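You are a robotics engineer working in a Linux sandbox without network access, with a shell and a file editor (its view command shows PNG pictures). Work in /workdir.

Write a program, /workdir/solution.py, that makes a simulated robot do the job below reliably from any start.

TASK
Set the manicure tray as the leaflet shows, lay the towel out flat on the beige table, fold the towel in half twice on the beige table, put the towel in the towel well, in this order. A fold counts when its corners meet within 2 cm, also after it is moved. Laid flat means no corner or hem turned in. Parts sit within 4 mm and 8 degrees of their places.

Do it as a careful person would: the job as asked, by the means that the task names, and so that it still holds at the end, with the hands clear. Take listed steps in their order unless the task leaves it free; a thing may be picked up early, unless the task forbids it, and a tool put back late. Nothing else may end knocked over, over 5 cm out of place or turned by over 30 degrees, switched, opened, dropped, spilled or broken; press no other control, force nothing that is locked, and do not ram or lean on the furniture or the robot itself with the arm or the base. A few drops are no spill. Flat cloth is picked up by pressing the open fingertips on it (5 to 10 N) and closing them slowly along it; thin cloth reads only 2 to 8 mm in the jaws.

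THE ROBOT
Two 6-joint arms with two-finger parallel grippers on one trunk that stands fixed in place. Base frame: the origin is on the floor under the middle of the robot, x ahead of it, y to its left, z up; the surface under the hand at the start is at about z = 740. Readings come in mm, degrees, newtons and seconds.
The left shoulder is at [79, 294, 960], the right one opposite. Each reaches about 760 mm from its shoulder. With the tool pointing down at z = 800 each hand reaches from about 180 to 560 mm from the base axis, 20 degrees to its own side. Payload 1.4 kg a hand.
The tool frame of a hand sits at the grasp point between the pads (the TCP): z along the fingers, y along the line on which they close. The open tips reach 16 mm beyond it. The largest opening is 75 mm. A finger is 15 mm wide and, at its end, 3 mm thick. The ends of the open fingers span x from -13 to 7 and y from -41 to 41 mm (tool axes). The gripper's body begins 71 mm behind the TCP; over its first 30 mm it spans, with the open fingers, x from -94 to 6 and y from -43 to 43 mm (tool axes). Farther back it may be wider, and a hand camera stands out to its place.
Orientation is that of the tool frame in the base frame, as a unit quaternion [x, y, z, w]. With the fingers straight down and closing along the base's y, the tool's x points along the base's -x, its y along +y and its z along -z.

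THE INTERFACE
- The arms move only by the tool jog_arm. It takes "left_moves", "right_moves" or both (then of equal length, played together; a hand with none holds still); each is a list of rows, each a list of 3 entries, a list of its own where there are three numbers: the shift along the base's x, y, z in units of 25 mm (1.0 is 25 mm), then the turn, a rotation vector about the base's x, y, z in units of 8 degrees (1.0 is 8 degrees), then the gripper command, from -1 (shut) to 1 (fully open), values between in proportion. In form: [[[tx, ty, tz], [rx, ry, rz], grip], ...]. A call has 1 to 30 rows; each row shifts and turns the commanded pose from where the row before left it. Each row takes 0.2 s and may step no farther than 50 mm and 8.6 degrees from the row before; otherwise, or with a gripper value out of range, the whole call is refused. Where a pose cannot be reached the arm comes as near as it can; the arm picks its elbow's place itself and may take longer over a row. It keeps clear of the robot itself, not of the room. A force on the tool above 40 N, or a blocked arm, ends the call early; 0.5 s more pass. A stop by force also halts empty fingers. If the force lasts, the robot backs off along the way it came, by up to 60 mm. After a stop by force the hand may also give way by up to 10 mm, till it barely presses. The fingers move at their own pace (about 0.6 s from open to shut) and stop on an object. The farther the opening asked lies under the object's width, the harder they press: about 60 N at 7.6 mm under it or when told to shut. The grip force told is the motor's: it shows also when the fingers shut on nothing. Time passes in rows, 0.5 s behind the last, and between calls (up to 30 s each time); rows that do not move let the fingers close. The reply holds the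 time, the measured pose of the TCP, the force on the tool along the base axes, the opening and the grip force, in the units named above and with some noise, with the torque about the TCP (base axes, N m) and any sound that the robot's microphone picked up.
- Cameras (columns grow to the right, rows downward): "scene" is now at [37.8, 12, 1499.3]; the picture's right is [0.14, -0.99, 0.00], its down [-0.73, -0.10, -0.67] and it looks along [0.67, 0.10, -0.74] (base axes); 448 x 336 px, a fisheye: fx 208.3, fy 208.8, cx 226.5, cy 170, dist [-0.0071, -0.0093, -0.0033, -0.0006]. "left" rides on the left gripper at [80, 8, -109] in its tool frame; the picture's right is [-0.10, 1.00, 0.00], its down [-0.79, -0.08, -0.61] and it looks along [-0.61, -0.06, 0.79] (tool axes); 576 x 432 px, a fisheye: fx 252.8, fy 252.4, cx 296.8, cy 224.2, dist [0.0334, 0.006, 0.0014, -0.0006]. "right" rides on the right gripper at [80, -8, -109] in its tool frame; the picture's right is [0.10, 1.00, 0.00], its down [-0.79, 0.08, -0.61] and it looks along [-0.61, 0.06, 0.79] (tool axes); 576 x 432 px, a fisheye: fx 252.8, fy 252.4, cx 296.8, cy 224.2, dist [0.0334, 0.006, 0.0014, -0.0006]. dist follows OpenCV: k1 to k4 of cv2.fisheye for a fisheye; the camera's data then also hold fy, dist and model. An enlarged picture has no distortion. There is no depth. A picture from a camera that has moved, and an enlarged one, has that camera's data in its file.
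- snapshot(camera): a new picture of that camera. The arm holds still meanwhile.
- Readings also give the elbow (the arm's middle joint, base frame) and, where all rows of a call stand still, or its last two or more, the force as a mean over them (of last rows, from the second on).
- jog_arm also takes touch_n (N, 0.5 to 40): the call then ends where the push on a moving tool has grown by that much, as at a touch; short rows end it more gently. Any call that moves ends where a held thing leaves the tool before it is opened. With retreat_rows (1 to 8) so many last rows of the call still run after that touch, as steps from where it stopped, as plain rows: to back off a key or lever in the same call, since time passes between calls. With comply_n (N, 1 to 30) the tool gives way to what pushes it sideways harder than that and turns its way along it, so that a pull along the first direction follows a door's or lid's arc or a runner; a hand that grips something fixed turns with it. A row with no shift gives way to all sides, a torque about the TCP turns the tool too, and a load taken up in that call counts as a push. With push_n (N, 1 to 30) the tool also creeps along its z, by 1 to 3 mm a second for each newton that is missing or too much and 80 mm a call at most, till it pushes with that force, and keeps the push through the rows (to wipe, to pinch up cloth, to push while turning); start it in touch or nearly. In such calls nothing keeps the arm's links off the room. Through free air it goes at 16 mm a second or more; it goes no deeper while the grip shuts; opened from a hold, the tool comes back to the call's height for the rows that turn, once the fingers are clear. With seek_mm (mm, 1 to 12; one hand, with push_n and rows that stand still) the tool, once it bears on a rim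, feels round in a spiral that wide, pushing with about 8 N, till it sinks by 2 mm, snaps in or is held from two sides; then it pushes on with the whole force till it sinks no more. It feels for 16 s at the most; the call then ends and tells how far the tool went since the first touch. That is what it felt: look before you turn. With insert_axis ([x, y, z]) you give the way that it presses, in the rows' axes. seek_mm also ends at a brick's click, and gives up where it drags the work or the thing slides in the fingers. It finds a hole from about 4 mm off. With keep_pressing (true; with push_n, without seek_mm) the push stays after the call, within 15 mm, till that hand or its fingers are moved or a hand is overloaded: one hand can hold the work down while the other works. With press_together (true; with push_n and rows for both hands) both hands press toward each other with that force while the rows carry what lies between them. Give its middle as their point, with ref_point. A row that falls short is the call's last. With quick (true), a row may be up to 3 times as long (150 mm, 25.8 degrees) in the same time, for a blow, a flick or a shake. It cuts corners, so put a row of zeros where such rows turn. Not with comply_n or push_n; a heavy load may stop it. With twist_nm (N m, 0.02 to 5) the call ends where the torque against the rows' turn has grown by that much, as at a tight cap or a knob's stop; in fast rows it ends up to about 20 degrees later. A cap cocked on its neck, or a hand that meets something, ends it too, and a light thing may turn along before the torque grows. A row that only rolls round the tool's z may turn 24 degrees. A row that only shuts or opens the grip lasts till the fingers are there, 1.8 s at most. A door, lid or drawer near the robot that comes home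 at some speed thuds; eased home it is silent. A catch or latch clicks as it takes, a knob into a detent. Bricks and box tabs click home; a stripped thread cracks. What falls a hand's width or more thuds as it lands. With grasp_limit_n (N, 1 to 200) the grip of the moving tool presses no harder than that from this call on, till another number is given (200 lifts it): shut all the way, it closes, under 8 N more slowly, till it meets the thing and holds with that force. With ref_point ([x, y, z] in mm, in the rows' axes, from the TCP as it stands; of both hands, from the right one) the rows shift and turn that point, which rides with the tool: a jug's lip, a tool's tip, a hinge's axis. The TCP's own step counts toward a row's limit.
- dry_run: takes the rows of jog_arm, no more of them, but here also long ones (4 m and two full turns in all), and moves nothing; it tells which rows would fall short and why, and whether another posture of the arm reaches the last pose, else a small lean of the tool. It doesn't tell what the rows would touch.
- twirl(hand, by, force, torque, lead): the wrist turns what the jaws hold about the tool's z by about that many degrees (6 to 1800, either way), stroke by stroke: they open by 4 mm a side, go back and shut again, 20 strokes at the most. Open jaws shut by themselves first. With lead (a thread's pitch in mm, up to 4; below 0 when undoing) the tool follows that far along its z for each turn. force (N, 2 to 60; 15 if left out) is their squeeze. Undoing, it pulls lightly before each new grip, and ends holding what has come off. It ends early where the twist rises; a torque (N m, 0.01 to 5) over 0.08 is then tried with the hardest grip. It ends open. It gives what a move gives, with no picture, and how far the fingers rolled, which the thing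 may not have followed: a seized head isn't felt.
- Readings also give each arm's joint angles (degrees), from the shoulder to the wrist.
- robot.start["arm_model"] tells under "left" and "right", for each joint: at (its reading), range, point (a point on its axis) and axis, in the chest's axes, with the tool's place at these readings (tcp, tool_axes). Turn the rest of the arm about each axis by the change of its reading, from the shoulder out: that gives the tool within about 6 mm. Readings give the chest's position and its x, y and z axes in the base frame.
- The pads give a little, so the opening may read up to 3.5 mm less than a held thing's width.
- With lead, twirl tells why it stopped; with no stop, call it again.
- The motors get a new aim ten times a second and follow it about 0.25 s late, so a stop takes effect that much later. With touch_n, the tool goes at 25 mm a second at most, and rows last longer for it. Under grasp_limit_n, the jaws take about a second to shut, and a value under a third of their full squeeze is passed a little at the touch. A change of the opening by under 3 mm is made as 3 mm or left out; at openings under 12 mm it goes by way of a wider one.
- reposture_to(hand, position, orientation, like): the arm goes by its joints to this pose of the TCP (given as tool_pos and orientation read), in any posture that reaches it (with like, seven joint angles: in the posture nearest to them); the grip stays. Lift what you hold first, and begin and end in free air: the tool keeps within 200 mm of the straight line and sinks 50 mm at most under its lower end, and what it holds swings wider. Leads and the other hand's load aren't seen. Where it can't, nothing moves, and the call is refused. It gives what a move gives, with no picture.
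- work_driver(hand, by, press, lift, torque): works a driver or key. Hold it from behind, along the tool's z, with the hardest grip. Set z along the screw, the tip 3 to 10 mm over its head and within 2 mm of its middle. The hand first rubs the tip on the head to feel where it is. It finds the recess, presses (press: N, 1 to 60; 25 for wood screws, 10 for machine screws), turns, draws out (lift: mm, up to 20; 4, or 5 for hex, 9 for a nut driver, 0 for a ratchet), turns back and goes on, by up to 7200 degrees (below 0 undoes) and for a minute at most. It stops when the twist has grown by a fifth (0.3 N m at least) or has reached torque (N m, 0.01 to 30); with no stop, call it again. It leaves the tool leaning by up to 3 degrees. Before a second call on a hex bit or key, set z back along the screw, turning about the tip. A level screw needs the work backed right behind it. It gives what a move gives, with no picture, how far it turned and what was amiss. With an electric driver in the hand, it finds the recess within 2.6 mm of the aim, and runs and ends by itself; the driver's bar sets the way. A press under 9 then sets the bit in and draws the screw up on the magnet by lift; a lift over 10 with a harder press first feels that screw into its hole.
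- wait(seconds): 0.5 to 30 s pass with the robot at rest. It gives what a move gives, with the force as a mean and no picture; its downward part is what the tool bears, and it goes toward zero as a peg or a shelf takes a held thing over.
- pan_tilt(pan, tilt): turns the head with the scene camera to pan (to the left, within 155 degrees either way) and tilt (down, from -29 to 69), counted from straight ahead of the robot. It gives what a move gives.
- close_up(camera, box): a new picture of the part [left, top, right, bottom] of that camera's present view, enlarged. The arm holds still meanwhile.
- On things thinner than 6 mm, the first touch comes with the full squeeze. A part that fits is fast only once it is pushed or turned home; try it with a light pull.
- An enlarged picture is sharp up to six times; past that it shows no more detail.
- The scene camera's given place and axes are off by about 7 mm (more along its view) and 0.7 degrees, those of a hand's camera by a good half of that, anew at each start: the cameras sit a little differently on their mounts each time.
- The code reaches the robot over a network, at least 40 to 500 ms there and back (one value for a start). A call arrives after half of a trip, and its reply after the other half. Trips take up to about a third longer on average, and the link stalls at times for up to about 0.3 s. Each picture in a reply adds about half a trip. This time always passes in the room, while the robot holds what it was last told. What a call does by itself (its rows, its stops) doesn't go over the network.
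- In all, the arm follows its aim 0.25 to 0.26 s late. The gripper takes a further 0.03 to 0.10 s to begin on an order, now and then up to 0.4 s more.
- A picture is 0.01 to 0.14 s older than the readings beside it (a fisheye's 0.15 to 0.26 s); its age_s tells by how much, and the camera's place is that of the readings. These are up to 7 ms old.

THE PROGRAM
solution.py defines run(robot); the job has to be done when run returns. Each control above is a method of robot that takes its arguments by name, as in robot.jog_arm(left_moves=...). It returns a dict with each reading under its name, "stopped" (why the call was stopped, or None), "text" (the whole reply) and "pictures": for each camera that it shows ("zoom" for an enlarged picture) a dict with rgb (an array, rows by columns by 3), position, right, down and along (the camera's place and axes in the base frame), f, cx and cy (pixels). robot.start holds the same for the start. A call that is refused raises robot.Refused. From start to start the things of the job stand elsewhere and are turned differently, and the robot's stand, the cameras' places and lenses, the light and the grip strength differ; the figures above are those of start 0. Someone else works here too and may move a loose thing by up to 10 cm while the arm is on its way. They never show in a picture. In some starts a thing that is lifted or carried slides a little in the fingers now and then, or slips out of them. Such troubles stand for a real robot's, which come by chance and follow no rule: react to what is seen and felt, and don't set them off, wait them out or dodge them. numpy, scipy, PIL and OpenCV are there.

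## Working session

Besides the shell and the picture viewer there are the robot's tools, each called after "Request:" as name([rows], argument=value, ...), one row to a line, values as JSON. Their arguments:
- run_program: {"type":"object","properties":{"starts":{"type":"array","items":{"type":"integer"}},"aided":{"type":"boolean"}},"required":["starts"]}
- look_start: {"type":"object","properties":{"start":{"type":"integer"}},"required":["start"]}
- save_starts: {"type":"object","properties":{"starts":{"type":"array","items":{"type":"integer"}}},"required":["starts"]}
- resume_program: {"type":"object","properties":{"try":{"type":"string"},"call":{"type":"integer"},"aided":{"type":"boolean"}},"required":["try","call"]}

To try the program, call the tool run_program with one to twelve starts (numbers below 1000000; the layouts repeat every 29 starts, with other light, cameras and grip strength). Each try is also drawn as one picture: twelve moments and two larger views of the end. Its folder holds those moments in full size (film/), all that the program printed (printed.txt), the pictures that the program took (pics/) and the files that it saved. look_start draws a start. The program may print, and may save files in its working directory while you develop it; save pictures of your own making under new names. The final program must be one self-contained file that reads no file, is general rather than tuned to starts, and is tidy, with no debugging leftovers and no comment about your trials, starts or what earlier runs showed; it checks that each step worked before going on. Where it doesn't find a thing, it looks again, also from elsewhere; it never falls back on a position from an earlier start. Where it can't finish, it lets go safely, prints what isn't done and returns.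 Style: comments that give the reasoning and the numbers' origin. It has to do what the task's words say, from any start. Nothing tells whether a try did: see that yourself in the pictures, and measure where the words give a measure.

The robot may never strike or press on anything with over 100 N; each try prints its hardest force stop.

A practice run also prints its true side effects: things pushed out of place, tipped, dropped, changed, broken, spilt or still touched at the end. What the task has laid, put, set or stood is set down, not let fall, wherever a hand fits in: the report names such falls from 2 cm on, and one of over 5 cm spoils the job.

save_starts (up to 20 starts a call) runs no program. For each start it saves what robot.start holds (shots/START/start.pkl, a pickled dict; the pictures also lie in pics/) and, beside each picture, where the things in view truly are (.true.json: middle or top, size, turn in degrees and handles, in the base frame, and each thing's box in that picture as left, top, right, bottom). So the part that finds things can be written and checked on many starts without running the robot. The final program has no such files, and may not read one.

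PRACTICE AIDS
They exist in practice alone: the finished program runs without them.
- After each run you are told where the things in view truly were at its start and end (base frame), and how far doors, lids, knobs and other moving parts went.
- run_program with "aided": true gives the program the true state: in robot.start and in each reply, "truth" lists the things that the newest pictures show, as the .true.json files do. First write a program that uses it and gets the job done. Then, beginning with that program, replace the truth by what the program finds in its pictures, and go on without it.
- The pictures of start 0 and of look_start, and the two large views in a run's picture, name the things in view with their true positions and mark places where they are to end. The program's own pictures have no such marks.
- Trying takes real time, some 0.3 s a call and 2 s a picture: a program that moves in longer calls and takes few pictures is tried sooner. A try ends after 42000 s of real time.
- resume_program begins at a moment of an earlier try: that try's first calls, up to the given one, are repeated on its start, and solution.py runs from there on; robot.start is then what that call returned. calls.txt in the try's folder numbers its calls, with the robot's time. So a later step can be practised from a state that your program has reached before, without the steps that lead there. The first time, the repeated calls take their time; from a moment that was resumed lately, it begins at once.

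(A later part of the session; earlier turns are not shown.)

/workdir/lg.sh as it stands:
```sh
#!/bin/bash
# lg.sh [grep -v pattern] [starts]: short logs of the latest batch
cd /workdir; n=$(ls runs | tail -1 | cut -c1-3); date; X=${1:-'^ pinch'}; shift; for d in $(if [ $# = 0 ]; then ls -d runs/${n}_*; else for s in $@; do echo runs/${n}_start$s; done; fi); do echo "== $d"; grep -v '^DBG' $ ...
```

Request:
run_program(starts=[7,21,27,5,2,14,3,4,12,9,11,25], aided=true)

```text
start 7: the program ran to its end; ended at 605 s after 238 calls; force stops 0; side effects: none; picture: runs/054_start7/film.png
truly, at the start (base frame, mm): manicure tray middle [424.0, 35.0, 752.0], turned -157.0 degrees; hand lotion bottle middle [531.0, -418.0, 789.0], turned 126.0 degrees; cleanser bottle middle [388.0, -378.0, 755.0], turned 1.0 degrees; shine block middle [341.0, -256.0, 790.0], turned 56.0 degrees; salon file middle [523.0, -215.0, 805.0], turned -90.0 degrees; soaking cup middle [272.0, -341.0, 766.0], turned -170.0 degrees; cuticle cream jar middle [461.0, -367.0, 762.0], turned -144.0 degrees; dappen pot middle [293.0, -261.0, 766.0], turned -168.0 degrees; cuticle pusher middle [375.0, -295.0, 806.0], turned -90.0 degrees; towel middle [515.0, 238.0, 768.0], its own corners [[599.0, 310.0, 744.0], [519.0, 248.0, 743.0], [372.0, 165.0, 763.0], [547.0, 315.0, 751.0]], 23% lying open; beige table top [627.0, -390.0, 740.0], turned -90.0 degrees; towel well top [400.0, 92.0, 746.0], turned -157.0 degrees; manicure board middle [410.0, -255.0, 754.0], turned -90.0 degrees
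truly, at the end (base frame, mm): manicure tray middle [432.0, 10.0, 752.0], turned -156.0 degrees; hand lotion bottle middle [531.0, -418.0, 789.0], turned 126.0 degrees; cleanser bottle middle [388.0, -378.0, 755.0], turned 1.0 degrees; shine block middle [341.0, -256.0, 790.0], turned 56.0 degrees; salon file middle [523.0, -215.0, 805.0], turned -90.0 degrees; soaking cup middle [272.0, -341.0, 766.0], turned -170.0 degrees; cuticle cream jar middle [461.0, -367.0, 762.0], turned -144.0 degrees; dappen pot middle [293.0, -261.0, 766.0], turned -168.0 degrees; cuticle pusher middle [375.0, -295.0, 806.0], turned -90.0 degrees; towel middle [408.0, 357.0, 746.0], its own corners [[341.0, 235.0, 761.0], [324.0, 483.0, 752.0], [322.0, 479.0, 746.0], [336.0, 223.0, 743.0]], 53% lying open; beige table top [627.0, -390.0, 740.0], turned -90.0 degrees; towel well top [407.0, 67.0, 746.0], turned -156.0 degrees

start 21: the program ran to its end; ended at 485 s after 210 calls; force stops 0; side effects: none; picture: runs/054_start21/film.png
truly, at the start (base frame, mm): manicure tray middle [425.0, 67.0, 752.0], turned 172.0 degrees; hand lotion bottle middle [600.0, -325.0, 789.0], turned 86.0 degrees; cleanser bottle middle [436.0, -225.0, 790.0], turned 47.0 degrees; shine block middle [486.0, -198.0, 790.0], turned 84.0 degrees; salon file middle [518.0, -210.0, 805.0], turned -90.0 degrees; soaking cup middle [272.0, -392.0, 761.0], turned 17.0 degrees; cuticle cream jar middle [524.0, -438.0, 762.0], turned 9.0 degrees; dappen pot middle [311.0, -295.0, 766.0], turned -130.0 degrees; cuticle pusher middle [370.0, -289.0, 806.0], turned -90.0 degrees; towel middle [467.0, 304.0, 763.0], its own corners [[572.0, 350.0, 745.0], [476.0, 313.0, 743.0], [305.0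, 295.0, 750.0], [524.0, 372.0, 749.0]], 28% lying open; beige table top [628.0, -390.0, 740.0], turned -90.0 degrees; towel well top [434.0, 128.0, 746.0], turned 172.0 degrees; manicure board middle [405.0, -250.0, 754.0], turned -90.0 degrees
truly, at the end (base frame, mm): manicure tray middle [419.0, 30.0, 752.0], turned 172.0 degrees; hand lotion bottle middle [600.0, -325.0, 789.0], turned 86.0 degrees; cleanser bottle middle [436.0, -225.0, 790.0], turned 47.0 degrees; shine block middle [486.0, -198.0, 790.0], turned 84.0 degrees; salon file middle [518.0, -210.0, 805.0], turned -90.0 degrees; soaking cup middle [272.0, -392.0, 761.0], turned 17.0 degrees; cuticle cream jar middle [524.0, -438.0, 762.0], turned 9.0 degrees; dappen pot middle [311.0, -295.0, 766.0], turned -130.0 degrees; cuticle pusher middle [370.0, -289.0, 806.0], turned -90.0 degrees; towel middle [430.0, 303.0, 750.0], its own corners [[263.0, 216.0, 743.0], [400.0, 339.0, 743.0], [618.0, 303.0, 751.0], [550.0, 334.0, 749.0]], 49% lying open; beige table top [628.0, -390.0, 740.0], turned -90.0 degrees; towel well top [428.0, 91.0, 746.0], turned 172.0 degrees

start 27: the program ran to its end; ended at 404 s after 183 calls; force stops 0; side effects: none; picture: runs/054_start27/film.png
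truly, at the start (base frame, mm): manicure tray middle [474.0, 87.0, 752.0], turned 167.0 degrees; hand lotion bottle middle [510.0, -317.0, 789.0], turned -122.0 degrees; cleanser bottle middle [662.0, -239.0, 773.0], turned 134.0 degrees; shine block middle [542.0, -227.0, 790.0], turned -79.0 degrees; salon file middle [573.0, -165.0, 805.0], turned -90.0 degrees; soaking cup middle [495.0, -163.0, 769.0], turned 79.0 degrees; cuticle cream jar middle [469.0, -470.0, 762.0], turned -138.0 degrees; dappen pot middle [322.0, -364.0, 758.0], turned -81.0 degrees; cuticle pusher middle [425.0, -245.0, 806.0], turned -90.0 degrees; towel middle [535.0, 285.0, 766.0], its own corners [[618.0, 357.0, 744.0], [541.0, 293.0, 743.0], [395.0, 209.0, 754.0], [563.0, 351.0, 743.0]], 26% lying open; beige table top [677.0, -340.0, 740.0], turned -90.0 degrees; towel well top [488.0, 148.0, 746.0], turned 167.0 degrees; manicure board middle [460.0, -205.0, 754.0], turned -90.0 degrees
truly, at the end (base frame, mm): manicure tray middle [469.0, 59.0, 752.0], turned 166.0 degrees; hand lotion bottle middle [510.0, -317.0, 789.0], turned -122.0 degrees; cleanser bottle middle [662.0, -239.0, 773.0], turned 134.0 degrees; shine block middle [542.0, -227.0, 790.0], turned -79.0 degrees; salon file middle [573.0, -165.0, 805.0], turned -90.0 degrees; soaking cup middle [495.0, -163.0, 769.0], turned 79.0 degrees; cuticle cream jar middle [469.0, -470.0, 762.0], turned -138.0 degrees; dappen pot middle [322.0, -364.0, 758.0], turned -81.0 degrees; cuticle pusher middle [425.0, -245.0, 806.0], turned -90.0 degrees; towel middle [423.0, 206.0, 757.0], its own corners [[442.0, 230.0, 767.0], [339.0, 165.0, 743.0], [291.0, 322.0, 743.0], [536.0, 349.0, 758.0]], 61% lying open; beige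 table top [677.0, -340.0, 740.0], turned -90.0 degrees; towel well top [483.0, 119.0, 746.0], turned 166.0 degrees

start 5: the program ran to its end; ended at 462 s after 206 calls; force stops 0; side effects: none; picture: runs/054_start5/film.png
truly, at the start (base frame, mm): manicure tray middle [424.0, -66.0, 752.0], turned 158.0 degrees; hand lotion bottle middle [599.0, -324.0, 789.0], turned -165.0 degrees; cleanser bottle middle [351.0, -320.0, 790.0], turned 54.0 degrees; shine block middle [454.0, -308.0, 790.0], turned 57.0 degrees; salon file middle [505.0, -312.0, 805.0], turned -90.0 degrees; soaking cup middle [295.0, -590.0, 761.0], turned 169.0 degrees; cuticle cream jar middle [403.0, -465.0, 760.0], turned 0.0 degrees; dappen pot middle [583.0, -477.0, 758.0], turned -157.0 degrees; cuticle pusher middle [357.0, -392.0, 806.0], turned -90.0 degrees; towel middle [467.0, 153.0, 764.0], its own corners [[565.0, 207.0, 745.0], [471.0, 163.0, 743.0], [314.0, 137.0, 744.0], [520.0, 223.0, 757.0]], 25% lying open; beige table top [627.0, -490.0, 740.0], turned -90.0 degrees; towel well top [447.0, -9.0, 746.0], turned 158.0 degrees; manicure board middle [392.0, -352.0, 754.0], turned -90.0 degrees
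truly, at the end (base frame, mm): manicure tray middle [421.0, -94.0, 752.0], turned 156.0 degrees; hand lotion bottle middle [599.0, -324.0, 789.0], turned -165.0 degrees; cleanser bottle middle [351.0, -320.0, 790.0], turned 54.0 degrees; shine block middle [454.0, -308.0, 790.0], turned 57.0 degrees; salon file middle [505.0, -312.0, 805.0], turned -90.0 degrees; soaking cup middle [295.0, -590.0, 761.0], turned 169.0 degrees; cuticle cream jar middle [403.0, -465.0, 760.0], turned 0.0 degrees; dappen pot middle [583.0, -477.0, 758.0], turned -157.0 degrees; cuticle pusher middle [357.0, -392.0, 806.0], turned -90.0 degrees; towel middle [453.0, 189.0, 752.0], its own corners [[532.0, 236.0, 743.0], [639.0, 181.0, 743.0], [436.0, 306.0, 744.0], [256.0, 147.0, 768.0]], 50% lying open; beige table top [627.0, -490.0, 740.0], turned -90.0 degrees; towel well top [447.0, -37.0, 746.0], turned 156.0 degrees

start 2: the program ran to its end; ended at 542 s after 202 calls; force stops 0; side effects: none; picture: runs/054_start2/film.png
truly, at the start (base frame, mm): manicure tray middle [395.0, -58.0, 752.0], turned -5.0 degrees; hand lotion bottle middle [490.0, -350.0, 797.0], turned 58.0 degrees; cleanser bottle middle [382.0, -529.0, 782.0], turned 90.0 degrees; shine block middle [285.0, -410.0, 790.0], turned -176.0 degrees; salon file middle [466.0, -303.0, 805.0], turned -89.0 degrees; soaking cup middle [197.0, -516.0, 761.0], turned 81.0 degrees; cuticle cream jar middle [536.0, -460.0, 762.0], turned -140.0 degrees; dappen pot middle [444.0, -489.0, 758.0], turned -60.0 degrees; cuticle pusher middle [319.0, -385.0, 806.0], turned -89.0 degrees; towel middle [360.0, 171.0, 764.0], its own corners [[473.0, 206.0, 745.0], [372.0, 177.0, 743.0], [197.0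, 188.0, 755.0], [425.0, 215.0, 757.0]], 28% lying open; beige table top [577.0, -490.0, 740.0], turned -90.0 degrees; towel well top [390.0, -120.0, 746.0], turned -5.0 degrees; manicure board middle [354.0, -344.0, 754.0], turned -89.0 degrees
truly, at the end (base frame, mm): manicure tray middle [396.0, -89.0, 752.0], turned -4.0 degrees; hand lotion bottle middle [490.0, -350.0, 797.0], turned 58.0 degrees; cleanser bottle middle [382.0, -529.0, 782.0], turned 90.0 degrees; shine block middle [285.0, -410.0, 790.0], turned -176.0 degrees; salon file middle [466.0, -303.0, 805.0], turned -89.0 degrees; soaking cup middle [197.0, -516.0, 761.0], turned 81.0 degrees; cuticle cream jar middle [536.0, -460.0, 762.0], turned -140.0 degrees; dappen pot middle [444.0, -489.0, 758.0], turned -60.0 degrees; cuticle pusher middle [319.0, -385.0, 806.0], turned -89.0 degrees; towel middle [338.0, 255.0, 750.0], its own corners [[274.0, 435.0, 748.0], [486.0, 291.0, 743.0], [268.0, 94.0, 743.0], [379.0, 301.0, 754.0]], 52% lying open; towel well top [392.0, -151.0, 746.0], turned -4.0 degrees

start 14: the program ran to its end; ended at 613 s after 239 calls; force stops 0; side effects: none; picture: runs/054_start14/film.png
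truly, at the start (base frame, mm): manicure tray middle [397.0, 20.0, 752.0], turned -97.0 degrees; hand lotion bottle middle [462.0, -459.0, 789.0], turned -94.0 degrees; cleanser bottle middle [281.0, -412.0, 782.0], turned 128.0 degrees; shine block middle [503.0, -338.0, 790.0], turned -150.0 degrees; salon file middle [479.0, -264.0, 805.0], turned -92.0 degrees; soaking cup middle [283.0, -486.0, 761.0], turned 106.0 degrees; cuticle cream jar middle [368.0, -427.0, 762.0], turned -46.0 degrees; dappen pot middle [430.0, -283.0, 766.0], turned 24.0 degrees; cuticle pusher middle [329.0, -339.0, 806.0], turned -92.0 degrees; towel middle [345.0, 233.0, 763.0], its own corners [[426.0, 312.0, 744.0], [352.0, 245.0, 743.0], [194.0, 164.0, 749.0], [371.0, 313.0, 747.0]], 27% lying open; beige table top [577.0, -440.0, 740.0], turned -90.0 degrees; towel well top [336.0, 28.0, 746.0], turned -97.0 degrees; manicure board middle [365.0, -300.0, 754.0], turned -92.0 degrees
truly, at the end (base frame, mm): manicure tray middle [396.0, -12.0, 752.0], turned -95.0 degrees; hand lotion bottle middle [462.0, -459.0, 789.0], turned -94.0 degrees; cleanser bottle middle [281.0, -412.0, 782.0], turned 128.0 degrees; shine block middle [503.0, -338.0, 790.0], turned -150.0 degrees; salon file middle [479.0, -264.0, 805.0], turned -92.0 degrees; soaking cup middle [283.0, -486.0, 761.0], turned 106.0 degrees; cuticle cream jar middle [368.0, -427.0, 762.0], turned -46.0 degrees; dappen pot middle [430.0, -283.0, 766.0], turned 24.0 degrees; cuticle pusher middle [329.0, -339.0, 806.0], turned -92.0 degrees; towel middle [391.0, 308.0, 746.0], its own corners [[307.0, 436.0, 749.0], [317.0, 184.0, 749.0], [321.0, 170.0, 743.0], [304.0, 427.0, 743.0]], 52% lying open; beige table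 top [577.0, -440.0, 740.0], turned -90.0 degrees; towel well top [334.0, -7.0, 746.0], turned -95.0 degrees

start 3: the program ran to its end; ended at 458 s after 202 calls; force stops 0; side effects: none; picture: runs/054_start3/film.png
truly, at the start (base frame, mm): manicure tray middle [488.0, -43.0, 752.0], turned -84.0 degrees; hand lotion bottle middle [423.0, -278.0, 797.0], turned 151.0 degrees; cleanser bottle middle [356.0, -348.0, 790.0], turned -85.0 degrees; shine block middle [517.0, -322.0, 790.0], turned -95.0 degrees; salon file middle [573.0, -265.0, 805.0], turned -90.0 degrees; soaking cup middle [524.0, -560.0, 761.0], turned -2.0 degrees; cuticle cream jar middle [588.0, -424.0, 762.0], turned 129.0 degrees; dappen pot middle [270.0, -370.0, 754.0], turned 82.0 degrees; cuticle pusher middle [425.0, -345.0, 806.0], turned -90.0 degrees; towel middle [472.0, 150.0, 766.0], its own corners [[540.0, 233.0, 743.0], [466.0, 158.0, 743.0], [331.0, 70.0, 764.0], [493.0, 233.0, 763.0]], 26% lying open; beige table top [677.0, -440.0, 740.0], turned -90.0 degrees; towel well top [427.0, -49.0, 746.0], turned -84.0 degrees; manicure board middle [460.0, -305.0, 754.0], turned -90.0 degrees
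truly, at the end (base frame, mm): manicure tray middle [488.0, -43.0, 752.0], turned -84.0 degrees; hand lotion bottle middle [423.0, -278.0, 797.0], turned 151.0 degrees; cleanser bottle middle [356.0, -348.0, 790.0], turned -85.0 degrees; shine block middle [517.0, -322.0, 790.0], turned -95.0 degrees; salon file middle [573.0, -265.0, 805.0], turned -90.0 degrees; soaking cup middle [524.0, -560.0, 761.0], turned -2.0 degrees; cuticle cream jar middle [588.0, -424.0, 762.0], turned 129.0 degrees; dappen pot middle [270.0, -370.0, 754.0], turned 82.0 degrees; cuticle pusher middle [425.0, -345.0, 806.0], turned -90.0 degrees; towel middle [378.0, 319.0, 752.0], its own corners [[298.0, 373.0, 743.0], [295.0, 365.0, 767.0], [294.0, 377.0, 758.0], [295.0, 379.0, 749.0]], 28% lying open; beige table top [677.0, -440.0, 740.0], turned -90.0 degrees; towel well top [427.0, -49.0, 746.0], turned -84.0 degrees

start 4: the program ran to its end; ended at 475 s after 206 calls; force stops 0; side effects: none; picture: runs/054_start4/film.png
truly, at the start (base frame, mm): manicure tray middle [420.0, 2.0, 752.0], turned 10.0 degrees; hand lotion bottle middle [451.0, -221.0, 797.0], turned -139.0 degrees; cleanser bottle middle [594.0, -242.0, 782.0], turned 164.0 degrees; shine block middle [661.0, -406.0, 782.0], turned 22.0 degrees; salon file middle [523.0, -215.0, 805.0], turned -90.0 degrees; soaking cup middle [275.0, -407.0, 761.0], turned 89.0 degrees; cuticle cream jar middle [233.0, -214.0, 762.0], turned 139.0 degrees; dappen pot middle [445.0, -460.0, 758.0], turned -32.0 degrees; cuticle pusher middle [375.0, -295.0, 806.0], turned -90.0 degrees; towel middle [439.0, 218.0, 766.0], its own corners [[526.0, 285.0, 743.0], [445.0, 223.0, 743.0], [290.0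, 164.0, 743.0], [474.0, 290.0, 749.0]], 25% lying open; beige table top [627.0, -390.0, 740.0], turned -90.0 degrees; towel well top [431.0, -59.0, 746.0], turned 10.0 degrees; manicure board middle [410.0, -255.0, 754.0], turned -90.0 degrees
truly, at the end (base frame, mm): manicure tray middle [420.0, 2.0, 752.0], turned 10.0 degrees; hand lotion bottle middle [451.0, -221.0, 797.0], turned -139.0 degrees; cleanser bottle middle [594.0, -242.0, 782.0], turned 164.0 degrees; shine block middle [661.0, -406.0, 782.0], turned 22.0 degrees; salon file middle [523.0, -215.0, 805.0], turned -90.0 degrees; soaking cup middle [275.0, -407.0, 761.0], turned 89.0 degrees; cuticle cream jar middle [233.0, -214.0, 762.0], turned 139.0 degrees; dappen pot middle [445.0, -460.0, 758.0], turned -32.0 degrees; cuticle pusher middle [375.0, -295.0, 806.0], turned -90.0 degrees; towel middle [347.0, 333.0, 755.0], its own corners [[353.0, 229.0, 743.0], [253.0, 177.0, 765.0], [332.0, 341.0, 743.0], [284.0, 512.0, 743.0]], 39% lying open; beige table top [627.0, -390.0, 740.0], turned -90.0 degrees; towel well top [431.0, -59.0, 746.0], turned 10.0 degrees

start 12: the program ran to its end; ended at 499 s after 219 calls; force stops 0; side effects: none; picture: runs/054_start12/film.png
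truly, at the start (base frame, mm): manicure tray middle [358.0, -25.0, 752.0], turned -49.0 degrees; hand lotion bottle middle [441.0, -368.0, 797.0], turned -141.0 degrees; cleanser bottle middle [263.0, -489.0, 782.0], turned -69.0 degrees; shine block middle [486.0, -509.0, 782.0], turned 91.0 degrees; salon file middle [473.0, -265.0, 805.0], turned -90.0 degrees; soaking cup middle [255.0, -272.0, 769.0], turned 70.0 degrees; cuticle cream jar middle [293.0, -423.0, 762.0], turned -64.0 degrees; dappen pot middle [537.0, -410.0, 758.0], turned -161.0 degrees; cuticle pusher middle [325.0, -345.0, 806.0], turned -90.0 degrees; towel middle [441.0, 224.0, 764.0], its own corners [[523.0, 302.0, 744.0], [449.0, 236.0, 743.0], [291.0, 167.0, 749.0], [479.0, 302.0, 768.0]], 26% lying open; beige table top [577.0, -440.0, 740.0], turned -90.0 degrees; towel well top [312.0, -66.0, 746.0], turned -49.0 degrees; manicure board middle [360.0, -305.0, 754.0], turned -90.0 degrees
truly, at the end (base frame, mm): manicure tray middle [359.0, -32.0, 752.0], turned -47.0 degrees; hand lotion bottle middle [441.0, -368.0, 797.0], turned -141.0 degrees; cleanser bottle middle [263.0, -489.0, 782.0], turned -69.0 degrees; shine block middle [486.0, -509.0, 782.0], turned 91.0 degrees; salon file middle [473.0, -265.0, 805.0], turned -90.0 degrees; soaking cup middle [255.0, -272.0, 769.0], turned 70.0 degrees; cuticle cream jar middle [293.0, -423.0, 762.0], turned -64.0 degrees; dappen pot middle [537.0, -410.0, 758.0], turned -161.0 degrees; cuticle pusher middle [325.0, -345.0, 806.0], turned -90.0 degrees; towel middle [414.0, 180.0, 753.0], its own corners [[229.0, 208.0, 743.0], [390.0, 288.0, 743.0], [542.0, 175.0, 747.0], [462.0, 211.0, 743.0]], 47% lying open; beige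 table top [577.0, -440.0, 740.0], turned -90.0 degrees; towel well top [314.0, -74.0, 746.0], turned -47.0 degrees

start 9: the program ran to its end; ended at 501 s after 208 calls; force stops 0; side effects: none; picture: runs/054_start9/film.png
truly, at the start (base frame, mm): manicure tray middle [417.0, -14.0, 752.0], turned -173.0 degrees; hand lotion bottle middle [395.0, -294.0, 797.0], turned 99.0 degrees; cleanser bottle middle [347.0, -363.0, 790.0], turned -162.0 degrees; shine block middle [520.0, -284.0, 790.0], turned 177.0 degrees; salon file middle [595.0, -286.0, 805.0], turned -90.0 degrees; soaking cup middle [456.0, -415.0, 765.0], turned 100.0 degrees; cuticle cream jar middle [285.0, -341.0, 762.0], turned 178.0 degrees; dappen pot middle [636.0, -136.0, 758.0], turned -130.0 degrees; cuticle pusher middle [447.0, -365.0, 806.0], turned -90.0 degrees; towel middle [457.0, 222.0, 764.0], its own corners [[539.0, 299.0, 744.0], [466.0, 230.0, 743.0], [315.0, 148.0, 749.0], [477.0, 308.0, 747.0]], 26% lying open; beige table top [677.0, -440.0, 740.0], turned -90.0 degrees; towel well top [409.0, 47.0, 746.0], turned -173.0 degrees; manicure board middle [482.0, -325.0, 754.0], turned -90.0 degrees
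truly, at the end (base frame, mm): manicure tray middle [424.0, -45.0, 752.0], turned -173.0 degrees; hand lotion bottle middle [395.0, -294.0, 797.0], turned 99.0 degrees; cleanser bottle middle [347.0, -363.0, 790.0], turned -162.0 degrees; shine block middle [520.0, -284.0, 790.0], turned 177.0 degrees; salon file middle [595.0, -286.0, 805.0], turned -90.0 degrees; soaking cup middle [456.0, -415.0, 765.0], turned 100.0 degrees; cuticle cream jar middle [285.0, -341.0, 762.0], turned 178.0 degrees; dappen pot middle [636.0, -136.0, 758.0], turned -130.0 degrees; cuticle pusher middle [447.0, -365.0, 806.0], turned -90.0 degrees; towel middle [366.0, 330.0, 752.0], its own corners [[285.0, 372.0, 763.0], [278.0, 382.0, 743.0], [286.0, 390.0, 749.0], [277.0, 381.0, 758.0]], 27% lying open; beige table top [677.0, -440.0, 740.0], turned -90.0 degrees; towel well top [416.0, 16.0, 746.0], turned -173.0 degrees

start 11: the program ran to its end; ended at 567 s after 216 calls; force stops 0; side effects: none; picture: runs/054_start11/film.png
truly, at the start (base frame, mm): manicure tray middle [427.0, 31.0, 752.0], turned 169.0 degrees; hand lotion bottle middle [463.0, -464.0, 789.0], turned 178.0 degrees; cleanser bottle middle [624.0, -253.0, 782.0], turned -70.0 degrees; shine block middle [366.0, -492.0, 782.0], turned -173.0 degrees; salon file middle [523.0, -215.0, 805.0], turned -90.0 degrees; soaking cup middle [609.0, -359.0, 761.0], turned -146.0 degrees; cuticle cream jar middle [390.0, -396.0, 762.0], turned 166.0 degrees; dappen pot middle [291.0, -265.0, 766.0], turned -54.0 degrees; cuticle pusher middle [375.0, -295.0, 806.0], turned -90.0 degrees; towel middle [410.0, 258.0, 764.0], its own corners [[506.0, 312.0, 744.0], [418.0, 260.0, 743.0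], [259.0, 213.0, 747.0], [461.0, 342.0, 747.0]], 29% lying open; beige table top [627.0, -390.0, 740.0], turned -90.0 degrees; towel well top [439.0, 92.0, 746.0], turned 169.0 degrees; manicure board middle [410.0, -255.0, 754.0], turned -90.0 degrees
truly, at the end (base frame, mm): manicure tray middle [420.0, -8.0, 752.0], turned 169.0 degrees; hand lotion bottle middle [463.0, -464.0, 789.0], turned 178.0 degrees; cleanser bottle middle [624.0, -253.0, 782.0], turned -70.0 degrees; shine block middle [366.0, -492.0, 782.0], turned -173.0 degrees; salon file middle [523.0, -215.0, 805.0], turned -90.0 degrees; soaking cup middle [609.0, -359.0, 761.0], turned -146.0 degrees; cuticle cream jar middle [390.0, -396.0, 762.0], turned 166.0 degrees; dappen pot middle [291.0, -265.0, 766.0], turned -54.0 degrees; cuticle pusher middle [375.0, -295.0, 806.0], turned -90.0 degrees; towel middle [458.0, 294.0, 747.0], its own corners [[516.0, 422.0, 748.0], [535.0, 195.0, 751.0], [307.0, 167.0, 751.0], [320.0, 422.0, 743.0]], 72% lying open; beige table top [627.0, -390.0, 740.0], turned -90.0 degrees; towel well top [432.0, 53.0, 746.0], turned 169.0 degrees

start 25: the program ran to its end; ended at 478 s after 190 calls; force stops 0; side effects: none; picture: runs/054_start25/film.png
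truly, at the start (base frame, mm): manicure tray middle [508.0, -10.0, 752.0], turned -1.0 degrees; hand lotion bottle middle [351.0, -535.0, 789.0], turned 96.0 degrees; cleanser bottle middle [530.0, -276.0, 790.0], turned 29.0 degrees; shine block middle [528.0, -445.0, 752.0], turned 0.0 degrees; salon file middle [573.0, -265.0, 805.0], turned -90.0 degrees; soaking cup middle [312.0, -436.0, 761.0], turned -35.0 degrees; cuticle cream jar middle [379.0, -240.0, 770.0], turned 88.0 degrees; dappen pot middle [612.0, -430.0, 758.0], turned -22.0 degrees; cuticle pusher middle [425.0, -345.0, 806.0], turned -90.0 degrees; towel middle [517.0, 248.0, 763.0], its own corners [[613.0, 309.0, 744.0], [527.0, 258.0, 743.0], [357.0, 207.0, 747.0], [568.0, 321.0, 763.0]], 29% lying open; beige table top [678.0, -440.0, 740.0], turned -90.0 degrees; towel well top [507.0, -72.0, 746.0], turned -1.0 degrees; manicure board middle [460.0, -305.0, 754.0], turned -90.0 degrees
truly, at the end (base frame, mm): manicure tray middle [511.0, -43.0, 752.0], turned 0.0 degrees; hand lotion bottle middle [351.0, -535.0, 789.0], turned 96.0 degrees; cleanser bottle middle [530.0, -276.0, 790.0], turned 29.0 degrees; shine block middle [528.0, -445.0, 752.0], turned 0.0 degrees; salon file middle [573.0, -265.0, 805.0], turned -90.0 degrees; soaking cup middle [312.0, -436.0, 761.0], turned -35.0 degrees; cuticle cream jar middle [379.0, -240.0, 770.0], turned 88.0 degrees; dappen pot middle [612.0, -430.0, 758.0], turned -22.0 degrees; cuticle pusher middle [425.0, -345.0, 806.0], turned -90.0 degrees; towel middle [451.0, 221.0, 754.0], its own corners [[633.0, 212.0, 748.0], [608.0, 287.0, 757.0], [344.0, 227.0, 743.0], [371.0, 133.0, 743.0]], 44% lying open; beige table top [678.0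, -440.0, 740.0], turned -90.0 degrees; towel well top [511.0, -105.0, 746.0], turned 0.0 degrees
```

```bash
cd /workdir && python tools/holds.py v/m.png 235 054 7 21 27 5 2 14 && python tools/holds.py v/n.png 235 054 3 4 12 9 11 25; W=120 ./lg.sh '^ pinch|^  let|^  push|^  room| open |^site|cap$'
```

```text
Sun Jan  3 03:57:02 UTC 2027
== runs/054_start11
== runs/054_start12
== runs/054_start14
   GAPS [252. 266.   9.  15. 243. 258.] [[2,266],[-3,14],[0,0],[-1,258]] [749 749 743 743]
== runs/054_start2
== runs/054_start21
== runs/054_start25
== runs/054_start27
== runs/054_start3
   GAPS [257. 247.   7.  10. 264. 253.] [[0,0],[-3,-257],[-5,-247],[-3,6]] [743 743 748 749]
   GAPS [ 9.  6.  7. 12. 14.  2.] [[0,0],[-3,-8],[-4,4],[-3,6]] [743 767 758 749]
== runs/054_start4
== runs/054_start5
== runs/054_start7
   GAPS [249. 245.  13.   4. 260. 256.] [[6,12],[4,260],[2,256],[0,0]] [761 752 746 743]
== runs/054_start9
   GAPS [257. 263.  18.  11. 241. 247.] [[0,0],[-7,257],[3,263],[-9,16]] [743 743 752 747]
   GAPS [12. 18. 12. 11.  1. 13.] [[6,-11],[0,0],[9,7],[-1,-1]] [763 743 749 758]
```

View /workdir/v/m.png

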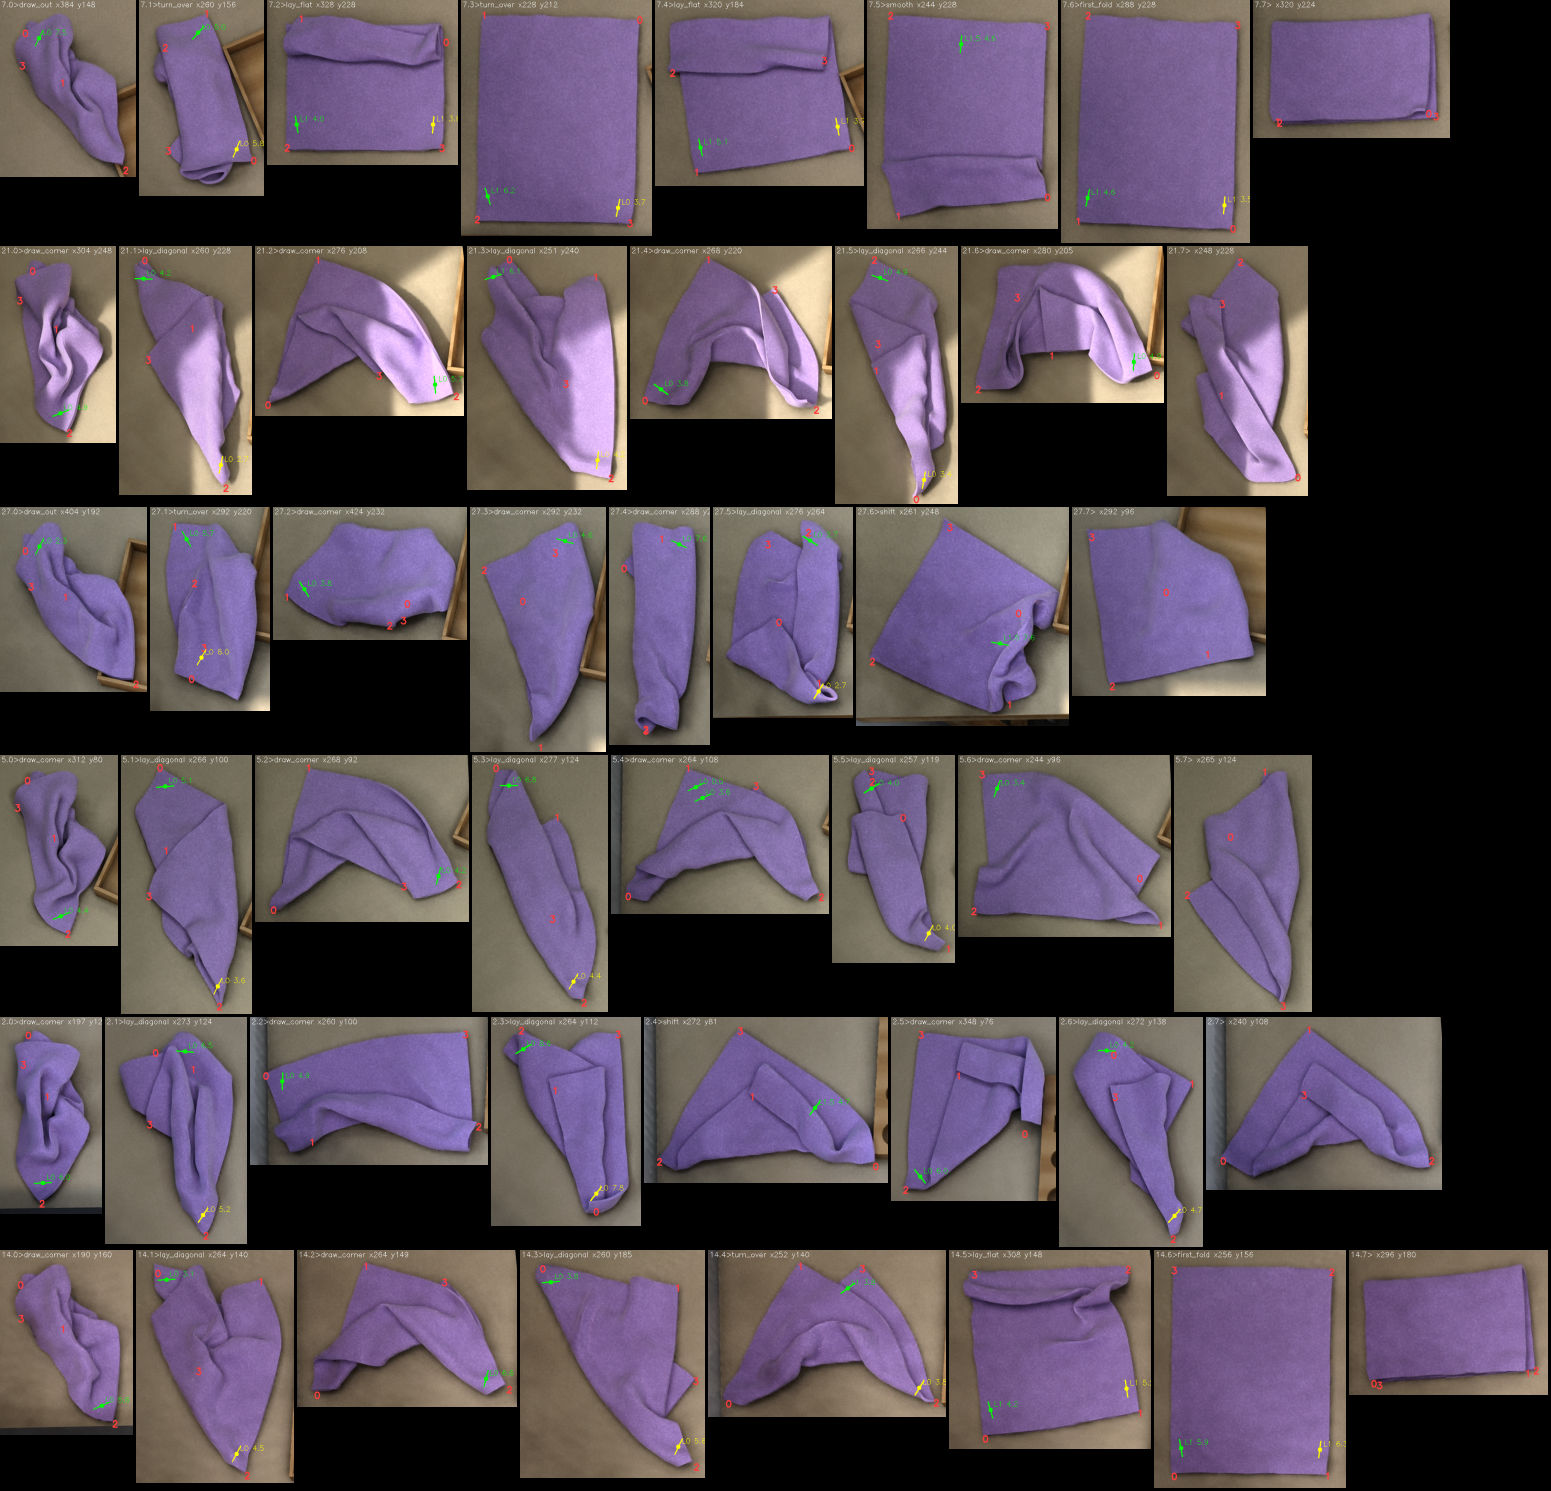

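View /workdir/v/n.png

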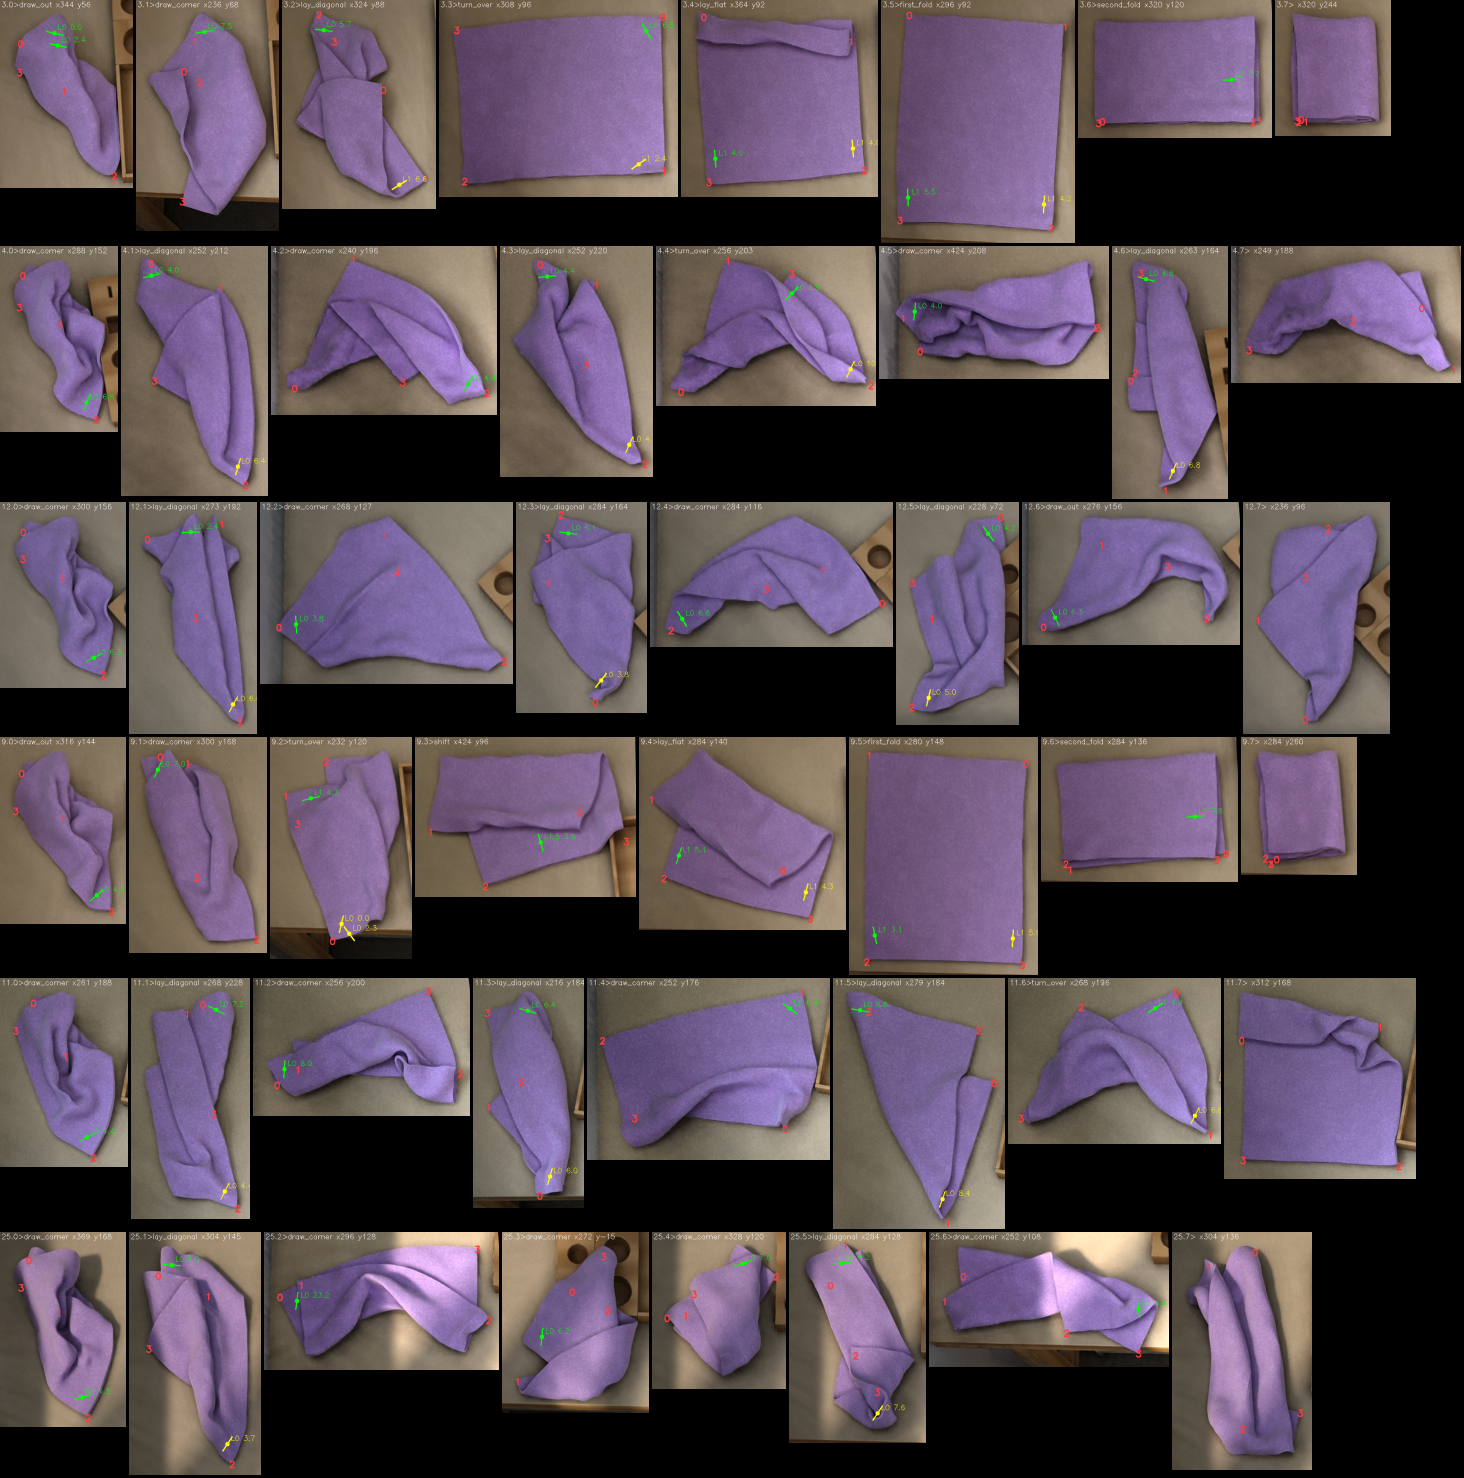

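```bash
cd /workdir && grep -E "call" runs/054_start25/log.txt | cut -c1-150 | sed -n 3,4p; grep -E "call" runs/054_start12/log.txt | cut -c1-150 | sed -n 5,6p; head -3 runs/054_start25/calls.txt | cut -c1-400; ls runs/054_start25/film; sed -n 88,108p runs/054_start25/calls.txt | cut -c1-130
```

```text
lay_diagonal call 79 t 181 [[388, 461, 743], [407, 425, 751], [350, 118, 748], [466, 137, 743]] open 0.47 top 790.0 sides [ 41 312 117 332] area 388 r
draw_corner call 99 t 234 [[442, 85, 766], [296, 174, 745], [412, 26, 768], [500, 34, 767]] open 0.35 top 792.0 sides [172 189  88  77] area 306 rect 
lay_diagonal call 144 t 304 [[328, 108, 743], [382, 204, 743], [284, 454, 755], [352, 298, 746]] open 0.43 top 780.0 sides [110 268 170 191] area 378 
draw_corner call 163 t 355 [[542, 77, 743], [375, 190, 743], [230, 223, 743], [434, 222, 744]] open 0.42 top 804.0 sides [201 148 204 180] area 359 re
1 1.2 s pan_tilt
2 1.5 s dry_run
3 5.5 s jog_arm
00_0s.png
01_35s.png
02_50s.png
03_88s.png
04_125s.png
05_153s.png
06_206s.png
07_251s.png
08_322s.png
09_416s.png
10_435s.png
11_478s.png
88 206.0 s dry_run
89 210.7 s jog_arm
90 214.8 s jog_arm
91 216.3 s dry_run
92 220.5 s jog_arm
93 224.5 s jog_arm
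94 227.7 s jog_arm
95 228.0 s dry_run
96 233.6 s jog_arm
97 234.6 s reposture_to
98 234.9 s snapshot
99 235.4 s close_up
100 245.7 s dry_run
101 251.5 s jog_arm
102 251.8 s snapshot
103 253.6 s jog_arm
104 254.7 s jog_arm
105 255.9 s jog_arm
106 267.2 s jog_arm
107 268.2 s dry_run
108 272.2 s jog_arm
```

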